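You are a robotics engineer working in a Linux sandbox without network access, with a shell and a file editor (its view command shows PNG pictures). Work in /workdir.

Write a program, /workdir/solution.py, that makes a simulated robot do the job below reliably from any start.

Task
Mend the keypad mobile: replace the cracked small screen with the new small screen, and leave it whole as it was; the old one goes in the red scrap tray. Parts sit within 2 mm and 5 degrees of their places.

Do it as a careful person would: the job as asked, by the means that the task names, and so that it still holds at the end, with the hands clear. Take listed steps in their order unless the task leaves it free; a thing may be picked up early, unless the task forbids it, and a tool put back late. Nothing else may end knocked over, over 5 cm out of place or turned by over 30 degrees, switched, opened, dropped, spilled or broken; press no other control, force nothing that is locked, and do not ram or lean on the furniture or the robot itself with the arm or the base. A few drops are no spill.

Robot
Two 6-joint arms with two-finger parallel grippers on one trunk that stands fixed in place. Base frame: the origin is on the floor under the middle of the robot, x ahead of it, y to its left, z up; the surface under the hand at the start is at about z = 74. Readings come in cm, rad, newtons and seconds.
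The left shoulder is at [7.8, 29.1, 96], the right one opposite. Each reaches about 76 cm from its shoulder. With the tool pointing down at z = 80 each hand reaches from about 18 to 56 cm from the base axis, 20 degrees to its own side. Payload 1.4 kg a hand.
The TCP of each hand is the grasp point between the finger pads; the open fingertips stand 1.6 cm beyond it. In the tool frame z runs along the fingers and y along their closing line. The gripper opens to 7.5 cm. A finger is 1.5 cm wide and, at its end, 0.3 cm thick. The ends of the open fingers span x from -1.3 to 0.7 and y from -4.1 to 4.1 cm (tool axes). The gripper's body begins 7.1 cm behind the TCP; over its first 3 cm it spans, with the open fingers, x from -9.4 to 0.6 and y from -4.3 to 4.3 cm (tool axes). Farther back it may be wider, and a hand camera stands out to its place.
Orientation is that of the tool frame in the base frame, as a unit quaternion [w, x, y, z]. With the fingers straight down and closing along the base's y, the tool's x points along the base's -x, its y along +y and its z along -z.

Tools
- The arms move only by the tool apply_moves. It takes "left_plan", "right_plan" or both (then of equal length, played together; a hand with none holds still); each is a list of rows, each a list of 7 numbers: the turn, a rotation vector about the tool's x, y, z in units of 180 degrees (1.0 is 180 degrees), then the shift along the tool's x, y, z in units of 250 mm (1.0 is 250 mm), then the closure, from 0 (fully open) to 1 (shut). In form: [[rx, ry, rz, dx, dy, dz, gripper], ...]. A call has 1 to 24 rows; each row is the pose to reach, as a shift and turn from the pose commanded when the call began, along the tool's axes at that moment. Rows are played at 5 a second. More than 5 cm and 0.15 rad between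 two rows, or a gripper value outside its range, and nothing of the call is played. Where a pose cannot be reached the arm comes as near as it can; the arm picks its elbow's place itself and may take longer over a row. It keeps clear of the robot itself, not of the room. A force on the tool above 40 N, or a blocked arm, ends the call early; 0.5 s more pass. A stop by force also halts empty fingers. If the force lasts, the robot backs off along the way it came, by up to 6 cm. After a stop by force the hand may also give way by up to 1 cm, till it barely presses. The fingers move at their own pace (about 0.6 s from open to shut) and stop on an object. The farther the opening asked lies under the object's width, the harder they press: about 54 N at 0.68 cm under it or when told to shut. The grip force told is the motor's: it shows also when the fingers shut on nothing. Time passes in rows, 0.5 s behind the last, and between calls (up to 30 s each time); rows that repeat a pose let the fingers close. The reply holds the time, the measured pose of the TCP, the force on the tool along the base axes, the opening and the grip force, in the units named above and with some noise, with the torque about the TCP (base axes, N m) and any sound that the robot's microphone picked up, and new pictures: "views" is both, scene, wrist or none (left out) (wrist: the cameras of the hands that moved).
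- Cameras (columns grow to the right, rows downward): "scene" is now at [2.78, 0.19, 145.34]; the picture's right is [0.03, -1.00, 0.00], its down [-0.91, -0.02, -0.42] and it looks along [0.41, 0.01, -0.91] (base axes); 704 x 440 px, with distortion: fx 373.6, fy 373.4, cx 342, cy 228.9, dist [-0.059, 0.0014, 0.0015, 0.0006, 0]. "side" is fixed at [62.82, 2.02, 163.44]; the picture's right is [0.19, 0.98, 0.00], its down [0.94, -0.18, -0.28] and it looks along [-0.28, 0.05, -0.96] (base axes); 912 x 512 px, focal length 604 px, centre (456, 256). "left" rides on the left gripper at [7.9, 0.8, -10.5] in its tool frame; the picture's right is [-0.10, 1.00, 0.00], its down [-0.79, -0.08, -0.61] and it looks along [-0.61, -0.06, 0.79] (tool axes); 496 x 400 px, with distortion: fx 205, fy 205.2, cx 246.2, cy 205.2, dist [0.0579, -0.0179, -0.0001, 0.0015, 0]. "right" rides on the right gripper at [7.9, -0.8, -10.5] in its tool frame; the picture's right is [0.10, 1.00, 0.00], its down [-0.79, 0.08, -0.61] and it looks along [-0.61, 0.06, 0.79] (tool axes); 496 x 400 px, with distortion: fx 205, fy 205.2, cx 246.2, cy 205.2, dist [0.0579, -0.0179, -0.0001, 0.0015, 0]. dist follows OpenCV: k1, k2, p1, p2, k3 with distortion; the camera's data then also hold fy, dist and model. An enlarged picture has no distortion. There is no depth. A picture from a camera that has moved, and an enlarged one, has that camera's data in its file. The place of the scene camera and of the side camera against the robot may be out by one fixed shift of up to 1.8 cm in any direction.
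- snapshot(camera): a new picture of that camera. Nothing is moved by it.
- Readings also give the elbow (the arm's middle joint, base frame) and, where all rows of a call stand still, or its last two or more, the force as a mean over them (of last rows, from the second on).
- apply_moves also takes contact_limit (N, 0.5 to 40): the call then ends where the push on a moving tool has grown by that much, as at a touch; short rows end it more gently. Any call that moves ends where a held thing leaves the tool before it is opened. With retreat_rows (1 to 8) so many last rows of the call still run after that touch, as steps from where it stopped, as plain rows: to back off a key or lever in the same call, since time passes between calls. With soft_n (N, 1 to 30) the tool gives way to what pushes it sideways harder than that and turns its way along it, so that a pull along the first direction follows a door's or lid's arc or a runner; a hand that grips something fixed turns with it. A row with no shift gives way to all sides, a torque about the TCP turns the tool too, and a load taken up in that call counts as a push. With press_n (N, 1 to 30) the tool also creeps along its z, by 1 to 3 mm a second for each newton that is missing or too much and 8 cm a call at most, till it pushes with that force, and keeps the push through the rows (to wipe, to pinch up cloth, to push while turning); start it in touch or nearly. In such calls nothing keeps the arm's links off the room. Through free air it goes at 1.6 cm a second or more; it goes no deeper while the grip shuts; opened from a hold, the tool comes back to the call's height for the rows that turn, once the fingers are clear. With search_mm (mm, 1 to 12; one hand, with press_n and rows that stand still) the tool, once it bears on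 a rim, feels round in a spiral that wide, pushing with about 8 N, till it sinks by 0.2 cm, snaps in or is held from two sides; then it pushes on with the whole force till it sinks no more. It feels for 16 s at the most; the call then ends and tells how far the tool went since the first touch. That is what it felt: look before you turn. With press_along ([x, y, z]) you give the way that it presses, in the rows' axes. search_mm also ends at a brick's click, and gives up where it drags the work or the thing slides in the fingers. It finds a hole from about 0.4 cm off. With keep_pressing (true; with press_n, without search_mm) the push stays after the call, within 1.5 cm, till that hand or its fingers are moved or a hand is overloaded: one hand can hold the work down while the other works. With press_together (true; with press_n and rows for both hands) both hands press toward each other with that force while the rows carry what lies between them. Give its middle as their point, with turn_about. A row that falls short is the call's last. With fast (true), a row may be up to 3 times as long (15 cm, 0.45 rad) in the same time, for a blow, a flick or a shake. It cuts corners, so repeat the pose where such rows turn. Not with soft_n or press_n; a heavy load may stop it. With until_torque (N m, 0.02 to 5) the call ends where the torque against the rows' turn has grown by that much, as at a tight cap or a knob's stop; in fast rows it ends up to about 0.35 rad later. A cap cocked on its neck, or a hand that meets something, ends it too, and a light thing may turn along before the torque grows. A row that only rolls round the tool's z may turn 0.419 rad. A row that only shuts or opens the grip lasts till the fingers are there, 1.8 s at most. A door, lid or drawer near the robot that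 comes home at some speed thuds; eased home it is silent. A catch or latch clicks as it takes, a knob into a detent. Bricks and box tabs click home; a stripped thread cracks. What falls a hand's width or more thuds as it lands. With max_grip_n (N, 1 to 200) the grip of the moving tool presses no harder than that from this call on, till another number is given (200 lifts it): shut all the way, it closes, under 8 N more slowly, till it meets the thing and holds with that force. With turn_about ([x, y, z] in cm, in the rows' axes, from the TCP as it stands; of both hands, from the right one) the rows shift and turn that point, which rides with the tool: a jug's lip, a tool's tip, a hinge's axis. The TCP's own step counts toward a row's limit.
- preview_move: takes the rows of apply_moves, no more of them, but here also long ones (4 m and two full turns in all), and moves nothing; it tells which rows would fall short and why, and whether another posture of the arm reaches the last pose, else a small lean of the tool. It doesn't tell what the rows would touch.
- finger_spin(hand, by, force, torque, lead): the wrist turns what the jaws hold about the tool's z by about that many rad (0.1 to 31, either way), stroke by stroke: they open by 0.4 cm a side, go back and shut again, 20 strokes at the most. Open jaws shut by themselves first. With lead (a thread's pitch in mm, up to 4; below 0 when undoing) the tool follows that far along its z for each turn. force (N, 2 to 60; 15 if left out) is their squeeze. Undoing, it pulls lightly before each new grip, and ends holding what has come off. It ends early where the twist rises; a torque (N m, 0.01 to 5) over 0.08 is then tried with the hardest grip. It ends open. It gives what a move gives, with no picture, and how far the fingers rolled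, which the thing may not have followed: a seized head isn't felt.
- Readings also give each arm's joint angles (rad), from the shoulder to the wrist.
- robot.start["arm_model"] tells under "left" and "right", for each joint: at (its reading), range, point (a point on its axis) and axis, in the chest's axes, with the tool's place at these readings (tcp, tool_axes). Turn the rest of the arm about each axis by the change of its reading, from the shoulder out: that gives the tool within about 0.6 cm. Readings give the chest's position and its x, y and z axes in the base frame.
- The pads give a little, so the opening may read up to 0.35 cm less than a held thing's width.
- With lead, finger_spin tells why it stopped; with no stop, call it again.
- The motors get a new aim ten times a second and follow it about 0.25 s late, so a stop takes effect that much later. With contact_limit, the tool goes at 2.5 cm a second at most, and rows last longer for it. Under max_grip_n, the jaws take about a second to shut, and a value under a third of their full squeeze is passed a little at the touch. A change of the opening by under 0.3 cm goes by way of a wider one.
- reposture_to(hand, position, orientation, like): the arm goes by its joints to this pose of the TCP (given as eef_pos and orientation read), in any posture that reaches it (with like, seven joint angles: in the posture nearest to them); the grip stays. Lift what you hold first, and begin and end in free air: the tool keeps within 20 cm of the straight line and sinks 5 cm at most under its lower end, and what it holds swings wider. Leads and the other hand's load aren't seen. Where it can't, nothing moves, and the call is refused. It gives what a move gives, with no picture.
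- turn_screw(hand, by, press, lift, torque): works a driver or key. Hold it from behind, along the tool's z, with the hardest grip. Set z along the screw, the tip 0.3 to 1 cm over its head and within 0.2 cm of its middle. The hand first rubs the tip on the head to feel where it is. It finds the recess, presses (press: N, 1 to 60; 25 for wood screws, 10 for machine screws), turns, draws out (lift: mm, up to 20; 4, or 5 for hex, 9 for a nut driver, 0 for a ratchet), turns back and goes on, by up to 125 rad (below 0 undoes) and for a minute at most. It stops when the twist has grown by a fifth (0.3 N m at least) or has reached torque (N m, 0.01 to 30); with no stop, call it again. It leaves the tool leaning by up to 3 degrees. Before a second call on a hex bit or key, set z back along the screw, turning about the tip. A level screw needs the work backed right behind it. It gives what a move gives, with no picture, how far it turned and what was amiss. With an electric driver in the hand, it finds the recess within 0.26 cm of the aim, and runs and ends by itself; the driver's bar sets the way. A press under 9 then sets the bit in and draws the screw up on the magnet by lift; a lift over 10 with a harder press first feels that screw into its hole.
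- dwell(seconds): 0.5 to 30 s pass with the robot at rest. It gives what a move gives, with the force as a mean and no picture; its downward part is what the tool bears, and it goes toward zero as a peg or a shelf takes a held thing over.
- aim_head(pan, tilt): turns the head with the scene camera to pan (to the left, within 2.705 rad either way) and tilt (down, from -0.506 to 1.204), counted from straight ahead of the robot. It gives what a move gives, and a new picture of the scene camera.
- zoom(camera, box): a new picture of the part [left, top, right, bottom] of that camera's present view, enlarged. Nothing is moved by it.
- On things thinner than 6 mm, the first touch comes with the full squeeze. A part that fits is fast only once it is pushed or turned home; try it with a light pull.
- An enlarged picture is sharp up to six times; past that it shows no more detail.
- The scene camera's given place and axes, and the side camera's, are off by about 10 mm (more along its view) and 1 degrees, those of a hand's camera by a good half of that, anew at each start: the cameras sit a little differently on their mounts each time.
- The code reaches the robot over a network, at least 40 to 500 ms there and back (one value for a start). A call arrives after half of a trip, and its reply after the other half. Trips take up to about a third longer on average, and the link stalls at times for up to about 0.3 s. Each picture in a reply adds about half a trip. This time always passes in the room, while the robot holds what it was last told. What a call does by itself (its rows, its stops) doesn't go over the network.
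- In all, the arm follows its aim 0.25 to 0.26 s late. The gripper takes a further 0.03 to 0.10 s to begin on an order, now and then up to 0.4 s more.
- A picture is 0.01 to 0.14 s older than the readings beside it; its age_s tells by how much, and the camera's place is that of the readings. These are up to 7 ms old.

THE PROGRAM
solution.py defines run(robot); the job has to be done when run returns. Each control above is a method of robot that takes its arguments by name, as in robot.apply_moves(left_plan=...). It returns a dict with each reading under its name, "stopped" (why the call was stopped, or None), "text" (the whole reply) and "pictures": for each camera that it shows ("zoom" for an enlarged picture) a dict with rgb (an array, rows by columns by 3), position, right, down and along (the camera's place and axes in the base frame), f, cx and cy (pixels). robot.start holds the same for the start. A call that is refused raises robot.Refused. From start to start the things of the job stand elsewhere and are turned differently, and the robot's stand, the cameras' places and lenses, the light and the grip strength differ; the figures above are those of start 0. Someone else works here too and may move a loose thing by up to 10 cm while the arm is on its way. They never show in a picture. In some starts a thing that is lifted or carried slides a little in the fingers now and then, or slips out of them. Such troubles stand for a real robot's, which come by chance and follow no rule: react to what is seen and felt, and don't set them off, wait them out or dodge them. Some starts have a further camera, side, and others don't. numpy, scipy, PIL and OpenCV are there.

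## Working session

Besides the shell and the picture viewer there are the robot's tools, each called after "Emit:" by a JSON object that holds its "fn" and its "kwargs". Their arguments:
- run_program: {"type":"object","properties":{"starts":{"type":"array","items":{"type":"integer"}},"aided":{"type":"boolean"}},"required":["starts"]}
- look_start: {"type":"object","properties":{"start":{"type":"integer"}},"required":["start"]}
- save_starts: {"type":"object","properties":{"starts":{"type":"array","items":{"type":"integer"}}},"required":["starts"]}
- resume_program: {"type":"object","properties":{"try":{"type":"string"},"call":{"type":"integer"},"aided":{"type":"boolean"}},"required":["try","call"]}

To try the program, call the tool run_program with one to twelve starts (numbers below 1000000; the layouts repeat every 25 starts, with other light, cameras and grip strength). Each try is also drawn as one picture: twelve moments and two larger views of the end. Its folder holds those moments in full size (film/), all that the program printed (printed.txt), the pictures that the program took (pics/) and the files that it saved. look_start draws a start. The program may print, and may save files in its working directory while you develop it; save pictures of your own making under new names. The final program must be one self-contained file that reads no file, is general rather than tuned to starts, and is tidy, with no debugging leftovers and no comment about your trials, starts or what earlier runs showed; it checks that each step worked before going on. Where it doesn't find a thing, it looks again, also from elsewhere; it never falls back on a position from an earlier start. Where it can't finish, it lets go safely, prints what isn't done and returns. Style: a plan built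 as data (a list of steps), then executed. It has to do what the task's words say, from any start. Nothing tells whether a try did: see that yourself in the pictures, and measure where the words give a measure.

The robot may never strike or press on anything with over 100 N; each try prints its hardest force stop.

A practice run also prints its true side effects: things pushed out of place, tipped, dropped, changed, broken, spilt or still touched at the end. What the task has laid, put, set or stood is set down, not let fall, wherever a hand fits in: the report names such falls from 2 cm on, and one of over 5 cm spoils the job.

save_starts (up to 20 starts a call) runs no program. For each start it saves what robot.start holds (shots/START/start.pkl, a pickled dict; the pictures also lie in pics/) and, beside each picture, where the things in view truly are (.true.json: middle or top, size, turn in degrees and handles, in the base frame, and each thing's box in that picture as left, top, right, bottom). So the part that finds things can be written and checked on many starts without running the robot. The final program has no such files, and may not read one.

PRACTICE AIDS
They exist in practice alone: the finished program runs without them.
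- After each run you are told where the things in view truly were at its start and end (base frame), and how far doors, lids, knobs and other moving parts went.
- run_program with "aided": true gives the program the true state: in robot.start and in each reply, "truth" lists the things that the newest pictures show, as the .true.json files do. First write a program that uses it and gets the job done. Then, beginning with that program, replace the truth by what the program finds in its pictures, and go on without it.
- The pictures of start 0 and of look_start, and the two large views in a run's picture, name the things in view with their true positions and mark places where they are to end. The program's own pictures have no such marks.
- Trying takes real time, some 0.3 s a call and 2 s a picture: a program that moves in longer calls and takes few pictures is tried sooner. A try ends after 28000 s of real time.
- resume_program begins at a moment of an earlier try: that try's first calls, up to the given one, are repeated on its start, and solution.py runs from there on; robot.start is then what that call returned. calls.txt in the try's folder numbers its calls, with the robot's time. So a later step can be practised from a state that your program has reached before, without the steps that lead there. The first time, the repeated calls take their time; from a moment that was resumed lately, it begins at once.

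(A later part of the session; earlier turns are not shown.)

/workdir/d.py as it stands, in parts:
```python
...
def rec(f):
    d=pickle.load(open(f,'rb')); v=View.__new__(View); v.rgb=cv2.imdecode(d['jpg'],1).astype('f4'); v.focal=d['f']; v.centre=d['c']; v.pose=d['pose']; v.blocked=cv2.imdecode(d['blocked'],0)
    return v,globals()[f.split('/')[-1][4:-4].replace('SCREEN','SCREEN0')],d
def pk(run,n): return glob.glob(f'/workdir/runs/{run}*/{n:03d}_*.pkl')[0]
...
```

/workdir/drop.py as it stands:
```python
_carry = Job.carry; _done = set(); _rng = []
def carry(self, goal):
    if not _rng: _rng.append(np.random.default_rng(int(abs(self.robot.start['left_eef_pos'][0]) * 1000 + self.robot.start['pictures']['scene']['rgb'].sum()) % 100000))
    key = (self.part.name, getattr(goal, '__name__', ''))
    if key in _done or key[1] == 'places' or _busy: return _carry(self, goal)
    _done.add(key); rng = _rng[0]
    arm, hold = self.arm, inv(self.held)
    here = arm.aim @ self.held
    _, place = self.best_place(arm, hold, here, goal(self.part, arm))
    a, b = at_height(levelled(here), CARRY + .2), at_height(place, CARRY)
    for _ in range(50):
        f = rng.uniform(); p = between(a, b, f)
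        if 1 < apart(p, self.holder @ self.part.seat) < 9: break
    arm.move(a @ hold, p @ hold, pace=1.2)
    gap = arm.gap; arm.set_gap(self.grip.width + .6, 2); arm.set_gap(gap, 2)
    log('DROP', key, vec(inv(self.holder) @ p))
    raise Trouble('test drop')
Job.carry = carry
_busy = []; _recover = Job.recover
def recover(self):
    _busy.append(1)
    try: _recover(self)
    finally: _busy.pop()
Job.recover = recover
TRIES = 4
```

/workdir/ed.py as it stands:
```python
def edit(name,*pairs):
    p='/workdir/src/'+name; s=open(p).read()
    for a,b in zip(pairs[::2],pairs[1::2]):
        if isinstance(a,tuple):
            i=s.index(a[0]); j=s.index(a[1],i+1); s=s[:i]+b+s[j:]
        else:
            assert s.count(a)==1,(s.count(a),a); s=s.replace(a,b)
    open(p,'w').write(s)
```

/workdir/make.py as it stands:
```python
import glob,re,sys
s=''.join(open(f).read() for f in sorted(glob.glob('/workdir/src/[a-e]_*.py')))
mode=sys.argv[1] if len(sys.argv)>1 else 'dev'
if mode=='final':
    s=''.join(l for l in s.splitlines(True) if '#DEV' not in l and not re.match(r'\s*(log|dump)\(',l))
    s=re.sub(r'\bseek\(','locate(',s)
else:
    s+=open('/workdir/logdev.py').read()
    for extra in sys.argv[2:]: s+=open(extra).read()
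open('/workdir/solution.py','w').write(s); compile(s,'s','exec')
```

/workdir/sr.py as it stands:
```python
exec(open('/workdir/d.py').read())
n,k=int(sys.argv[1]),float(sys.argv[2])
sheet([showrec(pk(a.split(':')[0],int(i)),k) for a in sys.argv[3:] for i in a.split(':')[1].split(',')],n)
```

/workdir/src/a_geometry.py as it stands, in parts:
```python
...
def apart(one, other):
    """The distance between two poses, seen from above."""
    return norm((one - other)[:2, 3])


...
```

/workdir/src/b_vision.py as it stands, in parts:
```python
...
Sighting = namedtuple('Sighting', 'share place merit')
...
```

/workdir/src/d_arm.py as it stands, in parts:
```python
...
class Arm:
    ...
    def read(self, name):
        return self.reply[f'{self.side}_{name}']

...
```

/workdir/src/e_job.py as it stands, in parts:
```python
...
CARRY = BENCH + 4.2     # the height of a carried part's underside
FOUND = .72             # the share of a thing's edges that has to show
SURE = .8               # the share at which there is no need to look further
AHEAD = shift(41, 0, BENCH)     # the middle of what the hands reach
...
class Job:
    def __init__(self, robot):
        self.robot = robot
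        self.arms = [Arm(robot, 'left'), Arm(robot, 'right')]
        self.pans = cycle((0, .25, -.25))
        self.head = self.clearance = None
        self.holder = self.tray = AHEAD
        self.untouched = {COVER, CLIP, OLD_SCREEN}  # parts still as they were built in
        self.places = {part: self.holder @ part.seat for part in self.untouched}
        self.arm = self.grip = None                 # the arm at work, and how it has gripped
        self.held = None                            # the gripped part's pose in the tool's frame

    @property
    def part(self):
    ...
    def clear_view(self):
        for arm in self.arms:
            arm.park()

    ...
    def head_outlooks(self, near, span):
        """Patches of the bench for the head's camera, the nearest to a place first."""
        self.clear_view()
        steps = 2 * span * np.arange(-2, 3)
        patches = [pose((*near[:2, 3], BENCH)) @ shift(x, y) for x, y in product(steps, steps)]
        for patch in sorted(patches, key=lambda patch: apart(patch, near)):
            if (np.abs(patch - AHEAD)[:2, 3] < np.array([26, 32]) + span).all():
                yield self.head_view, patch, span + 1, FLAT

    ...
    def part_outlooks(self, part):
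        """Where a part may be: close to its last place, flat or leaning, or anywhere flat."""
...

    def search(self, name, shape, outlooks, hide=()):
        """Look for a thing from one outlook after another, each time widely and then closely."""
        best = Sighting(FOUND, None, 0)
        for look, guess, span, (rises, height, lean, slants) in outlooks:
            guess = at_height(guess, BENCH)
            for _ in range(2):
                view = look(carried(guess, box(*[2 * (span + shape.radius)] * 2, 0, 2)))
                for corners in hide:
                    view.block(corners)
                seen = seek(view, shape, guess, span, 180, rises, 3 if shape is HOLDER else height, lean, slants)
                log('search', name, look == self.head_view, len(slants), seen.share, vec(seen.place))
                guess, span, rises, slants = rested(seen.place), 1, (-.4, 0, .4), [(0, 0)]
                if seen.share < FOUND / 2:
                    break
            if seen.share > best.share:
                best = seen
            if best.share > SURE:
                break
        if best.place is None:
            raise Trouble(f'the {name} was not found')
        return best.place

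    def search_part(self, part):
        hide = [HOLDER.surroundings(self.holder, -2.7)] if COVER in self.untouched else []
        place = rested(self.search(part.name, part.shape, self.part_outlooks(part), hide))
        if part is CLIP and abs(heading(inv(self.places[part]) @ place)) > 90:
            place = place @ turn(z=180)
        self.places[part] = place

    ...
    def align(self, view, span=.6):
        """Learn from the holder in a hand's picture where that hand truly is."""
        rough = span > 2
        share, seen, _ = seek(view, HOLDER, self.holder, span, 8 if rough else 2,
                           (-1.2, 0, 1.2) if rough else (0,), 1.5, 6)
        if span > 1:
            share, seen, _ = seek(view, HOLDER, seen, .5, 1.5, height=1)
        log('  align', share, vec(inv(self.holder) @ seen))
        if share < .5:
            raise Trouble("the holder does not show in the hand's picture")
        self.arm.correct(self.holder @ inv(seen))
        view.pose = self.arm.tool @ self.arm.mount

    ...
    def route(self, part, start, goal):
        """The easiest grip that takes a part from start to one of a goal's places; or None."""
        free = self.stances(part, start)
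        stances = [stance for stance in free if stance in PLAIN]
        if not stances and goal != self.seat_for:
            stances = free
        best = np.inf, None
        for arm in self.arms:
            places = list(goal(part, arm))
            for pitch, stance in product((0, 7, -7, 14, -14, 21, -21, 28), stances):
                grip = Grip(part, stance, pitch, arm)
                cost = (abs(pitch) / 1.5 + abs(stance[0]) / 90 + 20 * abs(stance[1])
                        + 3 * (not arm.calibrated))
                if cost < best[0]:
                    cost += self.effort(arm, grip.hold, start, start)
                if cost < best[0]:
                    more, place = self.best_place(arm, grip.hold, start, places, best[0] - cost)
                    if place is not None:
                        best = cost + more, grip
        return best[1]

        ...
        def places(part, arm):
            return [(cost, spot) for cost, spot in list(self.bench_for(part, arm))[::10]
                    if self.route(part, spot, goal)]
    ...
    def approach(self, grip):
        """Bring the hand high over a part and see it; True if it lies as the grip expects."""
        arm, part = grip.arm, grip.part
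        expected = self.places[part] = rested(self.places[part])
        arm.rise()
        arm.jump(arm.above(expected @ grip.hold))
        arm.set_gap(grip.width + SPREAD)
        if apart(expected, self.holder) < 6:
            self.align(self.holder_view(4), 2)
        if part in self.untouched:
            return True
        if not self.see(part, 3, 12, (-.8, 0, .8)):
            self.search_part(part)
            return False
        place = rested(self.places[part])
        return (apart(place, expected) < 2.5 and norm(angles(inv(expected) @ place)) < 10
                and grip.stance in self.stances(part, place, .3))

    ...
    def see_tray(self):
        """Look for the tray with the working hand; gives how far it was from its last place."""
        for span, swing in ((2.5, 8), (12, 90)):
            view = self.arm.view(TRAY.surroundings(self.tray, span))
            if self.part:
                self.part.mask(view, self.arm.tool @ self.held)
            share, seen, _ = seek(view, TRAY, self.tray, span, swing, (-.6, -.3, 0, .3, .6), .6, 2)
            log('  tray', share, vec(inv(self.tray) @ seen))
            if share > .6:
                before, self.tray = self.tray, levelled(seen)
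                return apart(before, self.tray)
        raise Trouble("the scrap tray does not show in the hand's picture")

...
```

```bash
cd /workdir && grep -m12 "search mobile" runs/025_start314/log.txt | cut -c1-110; grep -A200 "DROP.*cracked" runs/025_start314/log.txt | grep -v "settle\|search mobile\|search scrap" | cut -c1-120 | head -42; echo; grep -A100 "DROP.*cracked" runs/025_start321/log.txt | grep -v "settle\|search mobile\|search scrap" | cut -c1-120 | head -36
```

```text
#1 search mobile True 1 0.79 [43.17 0.2 73.65 -0.06 0.92 0.03]
#2 search mobile True 1 0.85 [43.14 0.15 73.65 0.17 1.05 0.08]
#23 search mobile True 1 0.57 [43.04 -0.19 73.84 -0.25 0.84 0.32]
#24 search mobile True 1 0.61 [43.12 -0.26 73.69 -0.09 1.19 0.1 ]
#25 search mobile True 1 0 [ -36.05 -26.85 74. -0. -0. -180. ]
#26 search mobile True 1 0 [ 15.95 -78.85 74. -0. -0. -176.25]
#27 search mobile True 1 0.23 [ 69.87 38.06 74.22 -0.14 0.27 -179.24]
#28 search mobile True 1 0 [ -36.05 -78.85 74. -0. -0. -180. ]
#29 search mobile True 1 0 [ -36.05 25.15 74. -0. -0. -180. ]
#30 search mobile True 1 0.56 [43.07 0.59 74.02 -0.06 0.78 0.26]
#31 search mobile True 1 0.59 [43.17 0.54 73.79 0.27 1.07 0.15]
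#32 search mobile True 1 0 [ -36.05 -26.85 74. -0. -0. -180. ]
DROP ('cracked screen', 'tray_for') [ 0.45 -7.15 4.3 0. 0. -0.1 ]
TROUBLE test drop
grip cracked screen right (90, 0.25) 0 True
mount [ 0.62 0.09 -0.44 0.73 -0.31 -0.66] 0.76
#118 #119 align 0.85 [-0.14 -0.66 -0.05 1.06 -0.08 0.02]
bias [-1.6 1.69 0.15] [-0.82 -1.98 -2.23]
grip cracked screen right (90, 0.25) 0 True
#120 #121 see cracked screen 0.02 [-0.09 1.68 1.16 1.34 -1.35 -4.74]
#122 search cracked screen False 1 0.15 [ 31.59 3.14 73.98 0.15 -0.18 179.94]
#123 search cracked screen False 7 0.08 [38.67 -3.46 76.16 5.57 -4.27 -2.38]
#124 search cracked screen True 7 0.24 [40.29 -1.41 75.57 7.27 20.72 91.13]
#125 search cracked screen True 1 0.37 [40.23 0.48 74.62 0.72 0.69 89.95]
#126 search cracked screen True 1 0.44 [40.55 0.49 73.94 0.74 0.5 89.99]
#127 search cracked screen True 1 0.1 [31.62 3.09 74.47 0.15 -1.81 1.31]
#128 search cracked screen True 1 0.01 [ 40.22 -19.33 74.03 0.01 0.01 -89.67]
#129 search cracked screen True 1 0.4 [ 40.58 2.33 75.49 0.6 -0.04 -89.99]
#130 search cracked screen True 1 0.16 [ 39.85 1.27 75.35 -0.25 1.57 -89.55]
#131 search cracked screen True 1 0.14 [ 72.18 4.6 74.97 0.36 -0.8 -97.43]
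#132 search cracked screen True 1 0.08 [ 19.16 -20.71 74.99 0.01 0.01 89.85]
#133 search cracked screen True 1 0.3 [31.3 14.66 75.12 0.74 0.29 0.62]
#134 search cracked screen True 1 0.06 [ 67.92 -18.07 75.11 -0.36 0.35 83.45]
#135 search cracked screen True 1 0.35 [ 69.48 17.54 75.2 1.16 -0.05 -90.73]
#136 search cracked screen True 1 0.14 [ 52.71 34.74 74.82 2.03 -0.43 178.6 ]
#137 search cracked screen True 1 0.02 [ 31.59 35.84 74.21 -1.83 0.12 179.72]
#138 search cracked screen True 1 0.22 [ 75.41 39.06 73.98 0.27 -1.13 -90.53]
#139 search cracked screen False 7 0.05 [ 41.36 -3.02 75.56 -3.65 -10.4 -1.74]
#140 search cracked screen False 7 0.25 [40.27 -1.19 75.81 14.8 18.88 89.5 ]
#141 search cracked screen False 7 0.07 [37.95 -2.84 75.77 7.34 3.38 1.04]
#142 search cracked screen False 1 0.18 [ 31.13 2.35 75.04 -0.13 -0.02 -178.63]
#143 search cracked screen False 1 0.29 [31.13 13.79 74.73 -0.05 -0.26 0.73]
#144 search cracked screen False 1 0.08 [ 40.07 -4.13 75.1 0.02 -0.05 -93.41]
#145 search cracked screen False 1 0.55 [ 41.37 -0.16 75.05 -0.6 -0.16 -179.8 ]
#146 search cracked screen False 1 0.35 [ 41.69 -0.11 75.32 0.17 -0.12 -89.7 ]
#147 search cracked screen False 1 0.08 [ 32.08 2.9 74.33 0.71 -1.38 -178.72]
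#148 search cracked screen False 1 0.05 [ 32.28 -5.53 74.13 -0.07 0.36 -172.98]
TROUBLE the cracked screen was not found
grip cracked screen right (90, 0) 0 True
mount [ 0.61 0.07 -0.46 0.76 -0.24 -0.72] 0.77
#154 #155 align 0.85 [-0. 0.52 -0. -0.02 0.13 0.1 ]
bias [-1.67 1.16 0.16] [-0.8 -2.1 -2.33]
grip cracked screen right (90, 0) 0 True
#156 #157 see cracked screen 0.03 [-0.11 1.16 1.23 1.4 -1.69 -5.06]

DROP ('cracked screen', 'tray_for') [ 1.73 -2.9 4.36 0. 0. 1.26]
TROUBLE test drop
grip cracked screen right (0, 0) 7 True
mount [-0.28 -0.16 0.09 0.24 0.29 0.05] 1.01
#95 #96 align 0.9 [ 0.02 -0.34 -0.06 -0.06 0.25 0.09]
bias [-0.45 -1.57 0.09] [-1.01 -2.36 -0.88]
grip cracked screen right (0, 0) 7 True
#97 #98 align 0.82 [-0.06 0.22 0.06 0.17 0.06 0.09]
#99 #100 see cracked screen 0.33 [ 0.22 2.66 1.59 2.46 1.8 -0.33]
#101 search cracked screen False 1 0.1 [ 51.11 -14.21 74.05 0.38 -0.21 -9.92]
#102 search cracked screen False 7 0.91 [ 50.94 -13.98 74.42 20.95 -0.57 -1.44]
#103 search cracked screen False 1 0.95 [ 50.93 -13.98 74.42 21.04 -0.7 -1.38]
grip cracked screen right (90, 0) 0 True
#104 #105 see cracked screen 0.58 [ 0.05 0.79 0.03 1.94 -0.16 0.2 ]
#106 search cracked screen False 1 0.51 [ 51.01 -13.76 74.54 -1.15 0.74 0.1 ]
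#107 search cracked screen False 1 0.61 [ 50.93 -13.5 74.31 -1.82 2.88 1.59]
#108 search cracked screen False 7 0.54 [ 50.99 -13.42 74.59 8.68 -0.5 -1. ]
#109 search cracked screen False 1 0.67 [ 50.96 -13.39 74.56 8.54 2.01 0.54]
#110 search cracked screen True 7 0.98 [ 51.04 -14.01 74.35 21.34 -0.41 -1.17]
#111 search cracked screen True 1 0.98 [ 50.95 -13.99 74.47 21.47 -0.34 -1.06]
grip cracked screen right (90, 0) 0 True
#112 #113 see cracked screen 0.57 [ 0.02 0.76 -0.02 1.33 -0.37 -0.03]
#114 search cracked screen False 1 0.5 [ 50.99 -13.77 74.51 -1.24 0.84 0.12]
#115 search cracked screen False 1 0.61 [ 50.9 -13.55 74.34 -1.92 3.01 1.66]
#116 search cracked screen False 7 0.52 [ 50.95 -13.45 74.58 8.54 -0.54 -1.19]
#117 search cracked screen False 1 0.68 [ 50.88 -13.51 74.39 8.44 2.2 0.08]
#118 search cracked screen True 7 0.98 [ 51.04 -14.01 74.36 21.28 -0.4 -1.11]
#119 search cracked screen True 1 0.98 [ 50.94 -13.99 74.49 21.49 -0.33 -1.1 ]
grip cracked screen right (90, 0) 0 True
#120 #121 see cracked screen 0.58 [ 0.02 0.77 -0.06 1.25 -0.39 0.05]
#122 search cracked screen False 1 0.5 [ 50.98 -13.75 74.51 -1.33 0.79 0.36]
#123 search cracked screen False 1 0.61 [ 50.9 -13.53 74.32 -1.92 3.06 1.83]
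#124 search cracked screen False 7 0.53 [ 50.96 -13.43 74.58 8.48 -0.69 -1.12]
#125 search cracked screen False 1 0.66 [ 50.91 -13.4 74.54 8.56 2.21 0.7 ]
#126 search cracked screen True 7 0.98 [ 51.04 -14. 74.36 21.33 -0.42 -1.16]
#127 search cracked screen True 1 0.98 [ 50.94 -13.99 74.48 21.47 -0.34 -1.1 ]
```

```bash
cd /workdir && sed -i "s/globals()\[f.split('\/')\[-1\]\[4:-4\].replace('SCREEN','SCREEN0')\]/globals()[f.split('\/')[-1][4:-4].replace('SCREEN','SCREEN0')]/" d.py && python3 sr.py 3 0.8 025_start314:2,24,124,123,139,141 025_start321:103,105,111
```

```text
(no output)
```

View /workdir/v/a.png

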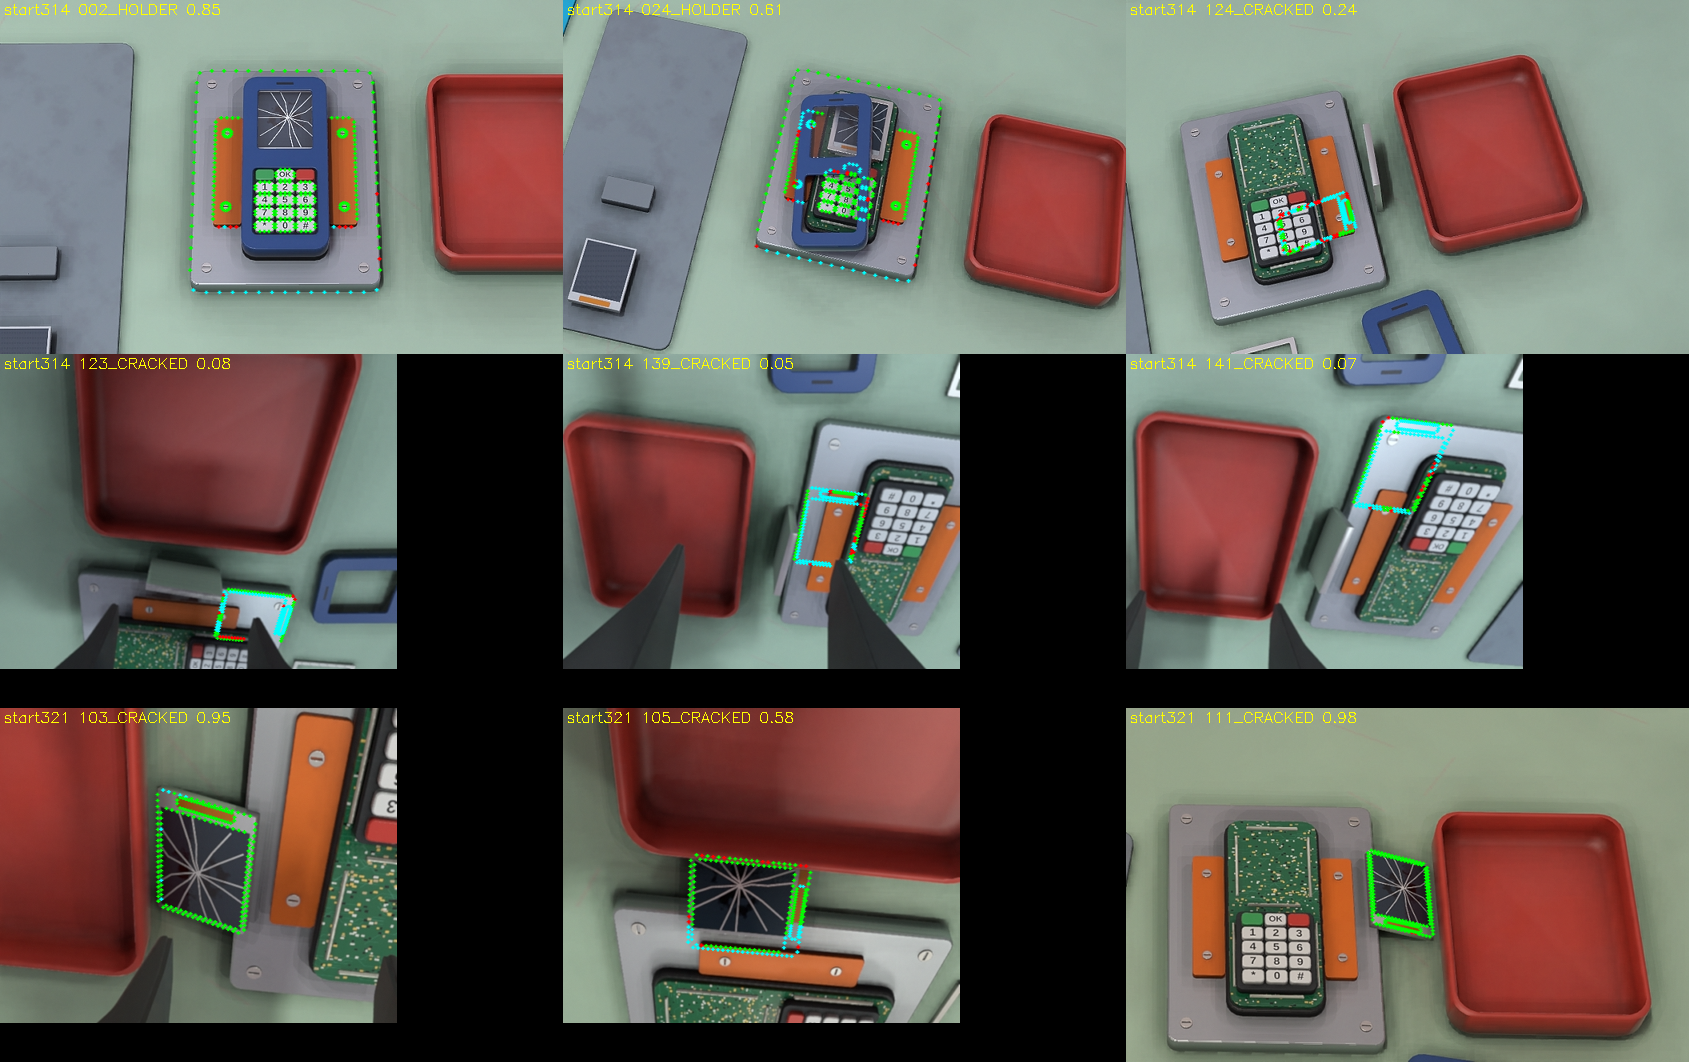

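```bash
cd /workdir && grep -B14 "TROUBLE stopped" runs/025_start315/log.txt | grep -v "search mobile\|search scrap" | cut -c1-120; grep -A200 "DROP.*front cover.*seat" runs/025_start315/log.txt | grep -v "settle\|search mobile\|search scrap\|ease\|align" | cut -c1-120 | head -50; grep -h "DROP\|^grip\|shut" runs/025_start307/log.txt | uniq | cut -c1-90
```

```text
#163 #164 see new screen 0.99 [ 0.43 0.12 -0.29 0.41 -1.72 -0.01]
#165 see new screen 0.99 [-0.22 -0.14 0.06 0.14 -0.25 -0.17]
settle [-0.02 -0.04 -0.03]
#166 see new screen 1.0 [-0.11 0.01 0.06 -0.08 0.15 0.02]
settle [ 0.01 -0.05 0.01]
shut -0.08 20.3 [-0.02 0.04 0.01] [ 0.01 -0.03 -0.01]
lift 2.2 1.87 [-1.3, -0.6, -0.4] 3.32
#167 #168 held new screen 0.99 0.77 0.77 [-0.05 -0.03 0.02 -0.03 -0.12 -0.02]
carry [47.67 11.48 75.8 0. 0. 44.92]
#169 #170 held new screen 0.85 0.76 0.76 [-0.01 -0.01 -0.01 0.11 0.07 0.04]
#171 #172 align 0.96 [ 0.48 0.05 -0.35 0.08 -0.72 0.78]
settle [-0.12 0.04 -0.16]
#173 align 0.95 [ 0.12 0.09 -0.01 -0. 0.02 0.13]
settle [-0.15 0.08 -0.22]
TROUBLE stopped in row 24 (left hand): the held thing left the tool; the commanded pose is now the measured one
DROP ('front cover', 'seat_for') [-5.12 -3.16 4.27 0. 0. -0.39]
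TROUBLE test drop
TROUBLE the mobile was not found
TROUBLE the mobile was not found
TROUBLE the mobile was not found
grip front cover right (0, -0.25) 7 False
mount [ 0.51 0.31 -0.69 -0.64 -0.24 -0.18] 0.88
bias [-0.54 0.39 0.22] [ 1.29 -2.27 1.42]
grip front cover right (0, -0.25) 7 False
#272 #273 see front cover 0.17 [ 0.21 0.49 0.65 5.9 -0.82 -11.92]
#274 search front cover False 1 0.28 [44.36 4.41 75.82 0.97 0.23 32.28]
#275 search front cover False 7 0.96 [44.28 4.64 75.77 17.88 4.71 32.17]
#276 search front cover False 1 0.98 [44.23 4.62 75.85 18.79 5.35 32.16]
grip front cover right (0, 0) 21 True
#279 #280 see front cover 0.96 [ 0.05 0.01 -0.07 0.31 -0.33 -0. ]
#281 see front cover 0.97 [ 0.05 -0.01 0.07 -0.34 -0.22 -0.06]
#282 see front cover 0.96 [-0.06 0.16 -0.1 -0.05 0.1 0.21]
shut -0.07 30.9 [0.11 0.06 0.02] [-0.04 -0.34 -0.12]
lift 2.2 1.57 [0.4, -0.6, -0.3] 4.73
#283 #284 held front cover 0.84 0.11 0.47 [ 0.14 -0.03 0.7 2.84 5.18 0.08]
carry [46.07 9.81 75.6 0. 0. 44.83]
#285 #286 held front cover 0.81 0.26 0.43 [-0.05 -0.01 -0.14 -1.66 -0.08 0.31]
pushed 0.35 [ 0.12 -0. 0.33]
pushed 0.7 [ 0.22 -0.04 0.35]
pushed 1.4 [0.22 0.01 0.29]
#290 #291 held front cover 0.82 0.22 0.44 [-0.01 -0.03 -0.25 -0.96 1.23 -0.48]
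pushed 0.35 [0.01 0.03 0.11]
pushed 0.7 [0.02 0. 0.09]
pushed 1.4 [ 0.01 -0.08 0.04]
#295 #296 held front cover 0.82 0.45 0.45 [-0. 0.01 0. -0. -0.02 0.2 ]
pushed 0.35 [ 0.02 -0.02 0.09]
pushed 0.7 [0.02 0.01 0.08]
pushed 1.4 [0.01 0.02 0.05]
#300 #301 held front cover 0.8 0.46 0.46 [ 0. 0. -0. 0. 0.02 0.02]
pushed 0.35 [0.01 0.01 0.11]
pushed 0.7 [0.01 0.03 0.09]
pushed 1.4 [0.02 0.03 0.06]
TROUBLE the front cover does not go home
carry [43. -7. 74. 0. 0. 32.44]
touch -0.9 [ 1.96 1.67 1.45 1.01 0.73 0.46 0.2 -0.01 -0.02 -0.03] [-1.9, -2.7, 6.9]
grip front cover left (180, 0) 0 True
mount [-0.03 -0.08 0.33 0.58 0.05 0.69] 0.98
bias [ 0.6 -0.09 -0.09] [ 1.33 1.2 -2.39]
grip front cover left (180, 0) 0 True
#312 #313 see front cover 1.0 [-1.1 -0.51 0.19 -0.47 0.95 -0.22]
#314 see front cover 0.97 [-0.1 -0.03 0.05 0.25 0.16 -0.06]
#315 see front cover 0.93 [ 0.2 0.06 0.03 -0.1 -0. 0.06]
shut -0.1 29.9 [ 0.02 0.01 -0.04] [-0.02 0.06 -0.17]
lift 2.2 1.54 [-1.5, 2.6, 0.2] 4.72
#316 #317 held front cover 0.87 0.47 0.48 [ 0.01 0.02 -0.02 -0.09 0.04 0.03]
grip front cover right (0, 0) 7 True
shut -0.1 49.8 [-0.04 0.02 0.02] [ 0.06 0.02 -0.02]
DROP ('front cover', 'bench_for') [-5.03 0.25 4.33 0. 0. -0.13]
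grip front cover right (0, 0) 0 True
shut -0.1 44.8 [-0.01 -0.01 -0.04] [-0.1 0.05 -0.05]
grip screen clip right (0, 0) 14 True
shut -0.09 50.1 [-0.02 0.01 0. ] [-0.02 0.01 -0.02]
DROP ('screen clip', 'bench_for') [-6.23 0.24 4.27 0. 0. 0.15]
grip screen clip right (0, -0.25) 0 True
grip screen clip right (0, 0) 0 True
shut -0.09 45.4 [-0.04 0.04 -0.05] [ 0.04 -0.01 0.09]
grip cracked screen right (0, 0) 14 True
shut -0.09 27.6 [ 0. -0.06 0.04] [-0.01 0.01 0.03]
DROP ('cracked screen', 'tray_for') [ 2.31 -1.04 4.39 0. 0. -0.01]
grip cracked screen right (0, 0) 7 True
shut -0.12 26.8 [ 0.02 -0.01 -0.01] [ 0.01 -0.02 0.01]
grip new screen right (0, 0) 14 True
shut -0.1 27.0 [-0.11 0.04 0.01] [ 0.06 -0.07 -0.06]
DROP ('new screen', 'seat_for') [-0.11 2.09 4.23 0. 0. 0.84]
grip new screen right (90, 0.25) 7 False
grip new screen right (90, -0.25) 28 False
shut -0.1 27.6 [-0.24 -0.06 0.24] [ 0.25 0.1 -0.36]
grip new screen right (0, 0) 14 True
shut -0.1 28.1 [-0.03 -0.01 0. ] [ 0.03 -0.02 -0. ]
grip screen clip right (0, 0) 14 True
shut -0.09 50.1 [-0.05 0.07 -0.05] [ 0.07 -0.04 0.03]
DROP ('screen clip', 'seat_for') [-6.07 0.63 4.31 0. 0. -1.38]
grip screen clip right (0, -0.25) 0 False
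grip screen clip right (0, 0) 14 True
shut -0.11 50.3 [ 0.01 -0.06 0.02] [-0.02 0.05 -0.01]
grip front cover right (0, 0) 7 True
shut -0.09 45.0 [-0.08 0.04 -0.05] [ 0.06 -0.04 0.07]
DROP ('front cover', 'seat_for') [-4.57 -2.55 4.27 0. 0. 0.08]
grip front cover right (0, -0.25) 0 False
grip front cover right (0, 0) 7 True
shut -0.06 56.5 [ 0.16 -0.3 0.13] [-0.13 0.17 -0.15]
```

```bash
cd /workdir && python3 - <<'EOF'
exec(open('/workdir/ed.py').read())
edit('e_job.py',
"def search(self, name, shape, outlooks, hide=()):", "def search(self, name, shape, outlooks, least=GLIMPSED, hide=()):",
"Sighting(FOUND, None, 0)", "Sighting(least, None, 0)",
"self.part_outlooks(part), hide))", "self.part_outlooks(part), FOUND, hide))",
"FOUND = .72             # the share of a thing's edges that has to show\n", "GLIMPSED = .5           # the share of its edges that has to show of the holder or the tray\nFOUND = .72             # that share for a part\n",
"        if share < .5:\n", "        if share < GLIMPSED:\n",
"            if share > .6:\n", "            if share > GLIMPSED:\n",
"                        + 3 * (not arm.calibrated))", "                        + 3 * (not arm.calibrated) + 20 * self.blind.count((arm, stance[0])))",
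'''            self.search_part(part)
            return False
        place = rested''', '''            self.search_part(part)
            if apart(self.places[part], expected) < 1.5:
                self.blind.append((arm, grip.stance[0]))
            return False
        place = rested''',
'''        self.clear_view()
        self.clearance =''', '''        self.blind.clear()
        self.clear_view()
        self.clearance =''',
'''        self.held = None                            # the gripped part's pose in the tool's frame
''', '''        self.held = None                            # the gripped part's pose in the tool's frame
        self.blind = []                             # arms and turns from which it did not show
''')
EOF
grep -h " tray " runs/02[45]*/log.txt | grep -v "search\|====\|DROP" | awk '{print $3}' | sort -n | head -5 | tr '\n' ' '; grep -h "search scrap" runs/02[45]*/log.txt | awk '{print $7}' | sort -n | uniq -c | tr '\n' ' ' ; python3 make.py dev drop.py
```

```text
0.52 0.65 0.67 0.79 0.86       5 0       6 0.0       1 0.1       1 0.21       1 0.27       1 0.32       1 0.35       2 0.43       1 0.46       1 0.55       1 0.6       1 0.63       2 0.65       1 0.75       1 0.77       2 0.79       2 0.8       1 0.81       1 0.85       1 0.9       2 0.92       1 0.93       3 0.94       4 0.95       3 0.96       8 0.97      21 0.98      12 0.99       7 1.0 
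```

Emit:
{"fn": "run_program", "kwargs": {"starts": [321,316,317,318,308]}}

```text
start 321: the program ran to its end; ended at 2539 s after 804 calls; force stops 0; side effects: none; picture: runs/026_start321/film.png
truly, at the start (base frame, cm): keypad middle [46.2, -5.5, 76.2], turned -90.0 degrees; new small screen middle [34.0, 9.3, 75.2], turned -97.0 degrees; front cover middle [48.8, -5.5, 76.0], turned -90.0 degrees; cracked small screen middle [51.4, -5.5, 76.0], turned -90.0 degrees; scrap top [48.8, -18.5, 74.4], turned -90.0 degrees; parts mat middle [42.7, 8.2, 74.5], turned -97.0 degrees; vibration motor middle [38.1, 21.0, 75.2], turned -93.0 degrees; earpiece middle [43.1, 21.0, 75.2], turned -87.0 degrees; red scrap tray middle [48.8, -18.5, 75.1], turned -90.0 degrees; charging port board middle [48.3, 21.0, 75.2], turned -93.0 degrees; slotted speaker mesh middle [38.7, 29.2, 75.1], turned -90.0 degrees; loudspeaker middle [44.3, 29.2, 75.2], turned -87.0 degrees; parts mat middle [48.3, 25.0, 74.5], turned -90.0 degrees; fingerprint sensor plate middle [53.5, 21.0, 75.0], turned -92.0 degrees; twin camera middle [49.9, 29.2, 75.3], turned -94.0 degrees; small main board middle [58.9, 21.0, 75.2], turned -88.0 degrees
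truly, at the end (base frame, cm): keypad middle [46.2, -5.5, 76.2], turned -90.0 degrees; new small screen middle [51.4, -5.5, 76.0], turned -89.0 degrees; screen clip middle [51.4, -5.5, 76.1], turned -88.0 degrees; front cover middle [48.8, -5.5, 76.0], turned -90.0 degrees; cracked small screen middle [48.5, -17.6, 74.6], turned -89.0 degrees; scrap top [50.2, -16.8, 74.4], turned -91.0 degrees; slotted speaker mesh middle [38.7, 29.2, 75.1], turned -90.0 degrees; vibration motor middle [38.1, 21.0, 75.2], turned -93.0 degrees; loudspeaker middle [44.3, 29.2, 75.2], turned -87.0 degrees; earpiece middle [43.1, 21.0, 75.2], turned -87.0 degrees; twin camera middle [49.9, 29.2, 75.3], turned -94.0 degrees; parts mat middle [48.3, 25.0, 74.5], turned -90.0 degrees; charging port board middle [48.3, 21.0, 75.2], turned -93.0 degrees; red scrap tray middle [50.2, -16.8, 75.1], turned -91.0 degrees; fingerprint sensor plate middle [53.5, 21.0, 75.0], turned -92.0 degrees; compact battery middle [57.3, 29.2, 75.3], turned -92.0 degrees
Trouble: test drop
Trouble: the front cover does not lie where it was put
Trouble: test drop
Trouble: test drop
Trouble: the fingers get no hold of the cracked screen
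Trouble: the cracked screen does not lie right in the fingers
Trouble: test drop
Trouble: the fingers get no hold of the new screen
Trouble: test drop
Trouble: test drop

start 316: the program ran to its end; ended at 1269 s after 447 calls; force stops 0; side effects: none; picture: runs/026_start316/film.png
truly, at the start (base frame, cm): keypad middle [36.6, 7.6, 76.2], turned -45.0 degrees; new small screen middle [22.6, 13.9, 75.2], turned -51.0 degrees; front cover middle [38.4, 9.4, 76.0], turned -45.0 degrees; cracked small screen middle [40.2, 11.2, 76.0], turned -45.0 degrees; scrap top [47.6, 0.2, 74.4], turned -45.0 degrees; parts mat middle [29.5, 19.4, 74.5], turned -51.0 degrees; small main board middle [26.8, 35.3, 75.2], turned -43.0 degrees; fingerprint sensor plate middle [23.0, 31.5, 75.0], turned -47.0 degrees; charging port board middle [19.3, 27.8, 75.2], turned -48.0 degrees; earpiece middle [15.6, 24.1, 75.2], turned -42.0 degrees; parts mat middle [16.5, 30.6, 74.5], turned -45.0 degrees; compact battery middle [19.9, 40.0, 75.3], turned -47.0 degrees; red scrap tray middle [47.6, 0.2, 75.1], turned -45.0 degrees; leaflet middle [67.1, 20.0, 87.3], turned -39.0 degrees; leaflet middle [25.9, 64.1, 87.3], turned -45.0 degrees
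truly, at the end (base frame, cm): keypad middle [36.5, 7.6, 76.2], turned -45.0 degrees; new small screen middle [22.6, 13.9, 75.2], turned -51.0 degrees; screen clip middle [31.1, 2.2, 74.2], turned -45.0 degrees; front cover middle [35.0, -5.0, 74.5], turned -39.0 degrees; cracked small screen middle [44.3, 5.8, 75.1], turned 135.0 degrees; scrap top [47.6, 0.2, 74.4], turned -45.0 degrees; small main board middle [26.8, 35.3, 75.2], turned -43.0 degrees; fingerprint sensor plate middle [23.0, 31.5, 75.0], turned -47.0 degrees; compact battery middle [19.9, 40.0, 75.3], turned -47.0 degrees; charging port board middle [19.3, 27.8, 75.2], turned -48.0 degrees; parts mat middle [16.5, 30.6, 74.5], turned -45.0 degrees; earpiece middle [15.6, 24.1, 75.2], turned -42.0 degrees; parts mat middle [29.5, 19.4, 74.5], turned -51.0 degrees; leaflet middle [25.9, 64.1, 87.3], turned -45.0 degrees
Trouble: test drop
Trouble: test drop
Trouble: test drop
Trouble: it found no way there; nothing moved
Trouble: it found no way there; nothing moved
Trouble: it found no way there; nothing moved
Trouble: the cracked screen was not found
Trouble: the cracked screen was not found
Trouble: the cracked screen was not found
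Not done: put the cracked screen in the scrap tray; put in the new screen; click on the screen clip; click on the front cover

start 317: the program ran to its end; ended at 1388 s after 480 calls; force stops 0; side effects: none; picture: runs/026_start317/film.png
truly, at the start (base frame, cm): keypad middle [43.6, 0.5, 76.2], turned -45.0 degrees; new small screen middle [28.2, 4.8, 75.2], turned -42.0 degrees; front cover middle [45.5, 2.3, 76.0], turned -45.0 degrees; cracked small screen middle [47.3, 4.2, 76.0], turned -45.0 degrees; scrap top [54.7, -6.9, 74.4], turned -45.0 degrees; charging port board middle [26.4, 20.7, 75.2], turned -48.0 degrees; earpiece middle [22.7, 17.0, 75.2], turned -42.0 degrees; parts mat middle [34.1, 11.3, 74.5], turned -42.0 degrees; fingerprint sensor plate middle [30.1, 24.4, 75.0], turned -47.0 degrees; vibration motor middle [19.2, 13.5, 75.2], turned -48.0 degrees; parts mat middle [23.6, 23.5, 74.5], turned -45.0 degrees; small main board middle [33.9, 28.2, 75.2], turned -43.0 degrees; twin camera middle [21.7, 27.6, 75.3], turned -49.0 degrees; loudspeaker middle [17.8, 23.7, 75.2], turned -42.0 degrees; compact battery middle [26.9, 32.9, 75.3], turned -47.0 degrees; red scrap tray middle [54.7, -6.9, 75.1], turned -45.0 degrees
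truly, at the end (base frame, cm): keypad middle [43.7, 0.5, 76.2], turned -45.0 degrees; new small screen middle [28.2, 4.8, 75.2], turned -42.0 degrees; screen clip middle [34.0, -3.6, 74.2], turned -39.0 degrees; front cover middle [38.7, -11.2, 74.5], turned -43.0 degrees; cracked small screen middle [51.2, -1.5, 75.0], turned -45.0 degrees; scrap top [54.7, -6.9, 74.4], turned -45.0 degrees; compact battery middle [26.9, 32.9, 75.3], turned -47.0 degrees; small main board middle [33.9, 28.2, 75.2], turned -43.0 degrees; fingerprint sensor plate middle [30.1, 24.4, 75.0], turned -47.0 degrees; twin camera middle [21.7, 27.6, 75.3], turned -49.0 degrees; parts mat middle [23.6, 23.5, 74.5], turned -45.0 degrees; charging port board middle [26.4, 20.7, 75.2], turned -48.0 degrees; leaflet middle [33.0, 57.0, 87.3], turned -45.0 degrees; loudspeaker middle [17.8, 23.7, 75.2], turned -42.0 degrees; earpiece middle [22.7, 17.0, 75.2], turned -42.0 degrees; vibration motor middle [19.2, 13.5, 75.2], turned -48.0 degrees
Trouble: test drop
Trouble: test drop
Trouble: test drop
Trouble: the cracked screen was not found
Trouble: the cracked screen was not found
Trouble: the cracked screen was not found
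Not done: put the cracked screen in the scrap tray; put in the new screen; click on the screen clip; click on the front cover

start 318: the program ran to its end; ended at 1202 s after 357 calls; force stops 0; side effects: none; picture: runs/026_start318/film.png
truly, at the start (base frame, cm): keypad middle [47.2, 4.0, 76.2], turned -45.0 degrees; new small screen middle [31.6, 8.2, 75.2], turned -43.0 degrees; front cover middle [49.0, 5.9, 76.0], turned -45.0 degrees; cracked small screen middle [50.8, 7.7, 76.0], turned -45.0 degrees; scrap top [58.2, -3.3, 74.4], turned -45.0 degrees; earpiece middle [26.2, 20.6, 75.2], turned -42.0 degrees; vibration motor middle [22.7, 17.0, 75.2], turned -48.0 degrees; charging port board middle [29.9, 24.2, 75.2], turned -48.0 degrees; loudspeaker middle [21.3, 27.2, 75.2], turned -42.0 degrees; fingerprint sensor plate middle [33.6, 27.9, 75.0], turned -47.0 degrees; slotted speaker mesh middle [17.3, 23.3, 75.1], turned -45.0 degrees; parts mat middle [27.1, 27.1, 74.5], turned -45.0 degrees; twin camera middle [25.3, 31.2, 75.3], turned -49.0 degrees; parts mat middle [37.6, 14.6, 74.5], turned -43.0 degrees; small main board middle [37.4, 31.7, 75.2], turned -43.0 degrees; compact battery middle [30.5, 36.4, 75.3], turned -47.0 degrees
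truly, at the end (base frame, cm): keypad middle [47.2, 4.0, 76.2], turned -45.0 degrees; new small screen middle [31.6, 8.2, 75.2], turned -43.0 degrees; screen clip middle [38.4, 1.5, 74.2], turned -44.0 degrees; front cover middle [40.2, -9.1, 74.5], turned 48.0 degrees; cracked small screen middle [53.8, 1.4, 74.7], turned 135.0 degrees; scrap top [58.2, -3.3, 74.4], turned -45.0 degrees; twin camera middle [25.3, 31.2, 75.3], turned -49.0 degrees; compact battery middle [30.5, 36.4, 75.3], turned -47.0 degrees; loudspeaker middle [21.3, 27.2, 75.2], turned -42.0 degrees; parts mat middle [27.1, 27.1, 74.5], turned -45.0 degrees; fingerprint sensor plate middle [33.6, 27.9, 75.0], turned -47.0 degrees; charging port board middle [29.9, 24.2, 75.2], turned -48.0 degrees; small main board middle [37.4, 31.7, 75.2], turned -43.0 degrees; earpiece middle [26.2, 20.6, 75.2], turned -42.0 degrees; slotted speaker mesh middle [17.3, 23.3, 75.1], turned -45.0 degrees; vibration motor middle [22.7, 17.0, 75.2], turned -48.0 degrees
Trouble: test drop
Trouble: test drop
Trouble: test drop
Trouble: the cracked screen was not found
Trouble: the cracked screen was not found
Trouble: the cracked screen was not found
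Not done: put the cracked screen in the scrap tray; put in the new screen; click on the screen clip; click on the front cover

start 308: the program ran to its end; ended at 1809 s after 567 calls; force stops 0; side effects: none; picture: runs/026_start308/film.png
truly, at the start (base frame, cm): keypad middle [41.2, -0.5, 76.2], turned -90.0 degrees; new small screen middle [33.3, 14.7, 75.2], turned -97.0 degrees; front cover middle [43.8, -0.5, 76.0], turned -90.0 degrees; cracked small screen middle [46.4, -0.5, 76.0], turned -90.0 degrees; scrap top [43.8, -13.5, 74.4], turned -90.0 degrees; vibration motor middle [33.1, 26.0, 75.2], turned -93.0 degrees; parts mat middle [42.0, 13.7, 74.5], turned -97.0 degrees; red scrap tray middle [43.8, -13.5, 75.1], turned -90.0 degrees; earpiece middle [38.1, 26.0, 75.2], turned -87.0 degrees; charging port board middle [43.3, 26.0, 75.2], turned -93.0 degrees; slotted speaker mesh middle [33.7, 34.2, 75.1], turned -90.0 degrees; fingerprint sensor plate middle [48.5, 26.0, 75.0], turned -92.0 degrees; parts mat middle [43.3, 30.0, 74.5], turned -90.0 degrees; loudspeaker middle [39.3, 34.2, 75.2], turned -87.0 degrees; twin camera middle [44.9, 34.2, 75.3], turned -94.0 degrees; small main board middle [53.9, 26.0, 75.2], turned -88.0 degrees
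truly, at the end (base frame, cm): keypad middle [41.2, -0.5, 76.2], turned -90.0 degrees; new small screen middle [33.3, 14.7, 75.2], turned -97.0 degrees; screen clip middle [33.4, 1.0, 74.2], turned -94.0 degrees; front cover middle [30.1, -8.2, 74.5], turned -92.0 degrees; cracked small screen middle [44.4, -7.2, 75.0], turned 90.0 degrees; scrap top [43.8, -13.5, 74.4], turned -90.0 degrees; slotted speaker mesh middle [33.7, 34.2, 75.1], turned -90.0 degrees; vibration motor middle [33.1, 26.0, 75.2], turned -93.0 degrees; loudspeaker middle [39.3, 34.2, 75.2], turned -87.0 degrees; earpiece middle [38.1, 26.0, 75.2], turned -87.0 degrees; twin camera middle [44.9, 34.2, 75.3], turned -94.0 degrees; charging port board middle [43.3, 26.0, 75.2], turned -93.0 degrees; parts mat middle [43.3, 30.0, 74.5], turned -90.0 degrees; fingerprint sensor plate middle [48.5, 26.0, 75.0], turned -92.0 degrees; compact battery middle [52.3, 34.2, 75.3], turned -92.0 degrees; parts mat middle [42.0, 13.7, 74.5], turned -97.0 degrees
Trouble: test drop
Trouble: test drop
Trouble: the fingers get no hold of the screen clip
Trouble: test drop
Trouble: the cracked screen was not found
Trouble: the cracked screen was not found
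Trouble: the cracked screen was not found
Not done: put the cracked screen in the scrap tray; put in the new screen; click on the screen clip; click on the front cover
```

```bash
cd /workdir && for s in 321 308; do grep -B17 "TROUBLE the fingers get no" runs/026_start$s/log.txt | grep "see\|shut\|grip\|TROU" | cut -c1-110 | awk 'NR%1==0' | grep -v "^--" | head -22; done; grep -B6 "does not lie" runs/026_start321/log.txt | cut -c1-120;  grep -B3 "no way" runs/026_start316/log.txt | cut -c1-120 | head -8
```

```text
#153 see cracked screen 0.94 [ 0.03 0.2 -0.01 1.46 -0.03 0.05]
shut -0.32 0.1 [-0.96 -0.44 0.94] [ 0.91 0.33 -0.98]
TROUBLE the fingers get no hold of the cracked screen
shut -0.29 0.1 [0.42 0.38 0.31] [-0.39 -0.35 -0.34]
#224 see new screen 0.98 [ 0.38 -0.36 -0.03 -3.9 -0.42 0.14]
shut -0.33 0.5 [0.71 0.51 0.12] [-0.65 -0.49 -0.17]
TROUBLE the fingers get no hold of the new screen
#79 see screen clip 0.8 [-0.02 0.21 -0.06 -2.89 -0.39 -1.76]
shut -0.55 0.0 [-0.57 -0.46 0.7 ] [ 0.58 0.47 -0.7 ]
TROUBLE the fingers get no hold of the screen clip
lift 2.2 1.73 [0.6, -0.5, -0.7] 4.72
#49 #50 held front cover 0.99 0.47 0.47 [ 0.05 -0.03 -0.01 0.25 0.02 1.44]
carry [ 32. -10. 74. -0. -0. -101.3]
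#51 #52 held front cover 0.92 0.5 0.5 [ 0. -0.01 -0. 0.1 -0.28 -0.14]
touch 0.9 [2.51 2.1 2.14 2.05] [-1.3, 1.7, 3.2]
#53 #54 see front cover 0.56 [-0.05 -0.06 -0.23 0.35 -1.46 0.49]
TROUBLE the front cover does not lie where it was put
--
settle [0.38 0.51 1.33]
settle [0.37 0.57 1.39]
shut -0.12 21.3 [-1.26 -0.38 0.82] [ 1.12 0.25 -0.89]
lift 2.2 0.5 [1.4, 0.1, -0.8] 4.28
lift 3.1 1.29 [0.9, -1.0, -0.1] 4.28
#175 #176 held cracked screen 0.3 0.14 0.23 [ 0.38 1.03 0.16 6.37 -4.21 2.89]
TROUBLE the cracked screen does not lie right in the fingers
#93 search scrap tray True 1 0.12 [77.54 36.64 74.01 -0.04 0.41 23.65]
#94 search scrap tray False 1 0.58 [46.9 -0.9 73.91 0.01 0.68 45.62]
#95 search scrap tray False 1 0.67 [ 46.73 -0.9 74.07 -0.69 -0.37 -134.7 ]
TROUBLE it found no way there; nothing moved
--
#111 search scrap tray True 1 0.5 [-13.12 59.17 73.66 -0.18 0.16 47.07]
#112 search scrap tray False 1 0.63 [46.95 -0.87 73.9 0.03 0.65 45.93]
#113 search scrap tray False 1 0.7 [ 46.75 -0.89 74.09 -0.75 -0.26 -134.66]
```

```bash
cd /workdir && grep "search scrap" runs/026_start316/log.txt | cut -c1-80 | head -16; grep  "search scrap" runs/025*/log.txt | awk '$7>.5 && $7<.8' | cut -c1-100
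```

```text
#3 search scrap tray True 1 0.99 [47.76 -0.51 73.59 0.77 0.28 45.23]
#4 search scrap tray True 1 0.99 [ 47.36 -0.56 74.05 -0.19 0.45 -134.78]
#24 search scrap tray True 1 0.99 [ 48.33 -0.44 73.61 -0.86 1.06 -134.8 ]
#25 search scrap tray True 1 0.97 [47.89 -0.48 74.13 0.33 0.31 45.24]
#55 search scrap tray True 1 0.99 [ 47.24 -0.49 73.46 -0.75 1. -134.88]
#56 search scrap tray True 1 0.97 [46.78 -0.54 73.98 0.51 0.5 45.16]
#83 search scrap tray True 1 0.77 [47.73 -0.55 73.6 0.77 0.72 45.22]
#84 search scrap tray True 1 0.79 [47.34 -0.6 74.06 0.57 0.51 45.12]
#85 search scrap tray True 1 0 [ -28.67 -14.17 74. -0. -0. -180. ]
#86 search scrap tray True 1 0.02 [ 24.56 -16.15 74.01 0. -0. -44.76]
#87 search scrap tray True 1 0.46 [34.21 48.98 74.9 -0.05 0.01 44.72]
#88 search scrap tray True 1 0.42 [34.07 48.8 75.25 0.15 0.03 45.08]
#89 search scrap tray True 1 0.12 [88.59 23.38 73.99 0.05 -0.03 20.48]
#90 search scrap tray True 1 0 [ -0.11 -58.17 74. 0. 0. 88.09]
#91 search scrap tray True 1 0.1 [ 15.95 66.3 74.97 0.09 0.03 -33.88]
#92 search scrap tray True 1 0.0 [ 63.95 -33.08 73.93 -0.06 -0.05 45.57]
runs/025_start314/log.txt:#189 search scrap tray True 1 0.65 [ 43.11 -13.32 73.67 -0.08 1.35 -179.83
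runs/025_start314/log.txt:#195 search scrap tray True 1 0.55 [ 69.37 31.01 73.9 -0.42 -0.16 179.9 ]
runs/025_start315/log.txt:#98 search scrap tray True 1 0.79 [55.22 0.54 74.17 -0.36 0.07 44.76]
runs/025_start315/log.txt:#104 search scrap tray False 1 0.63 [55.04 0.15 73.97 -0.21 0.16 45.32]
runs/025_start315/log.txt:#105 search scrap tray False 1 0.6 [ 54.95 0.14 74.12 0.07 -0.49 -134.93]
runs/025_start315/log.txt:#109 search scrap tray False 1 0.77 [55.29 0.52 73.79 0.33 -0.45 45.07]
runs/025_start315/log.txt:#110 search scrap tray False 1 0.75 [55.24 0.55 73.82 -0.2 -0.51 44.89]
runs/025_start315/log.txt:#112 search scrap tray False 1 0.65 [55.34 -0.41 73.25 1.25 0.73 44.25]
runs/025_start315/log.txt:#113 search scrap tray False 1 0.79 [55.64 -0.12 73.11 0.29 2.83 43.72]
```

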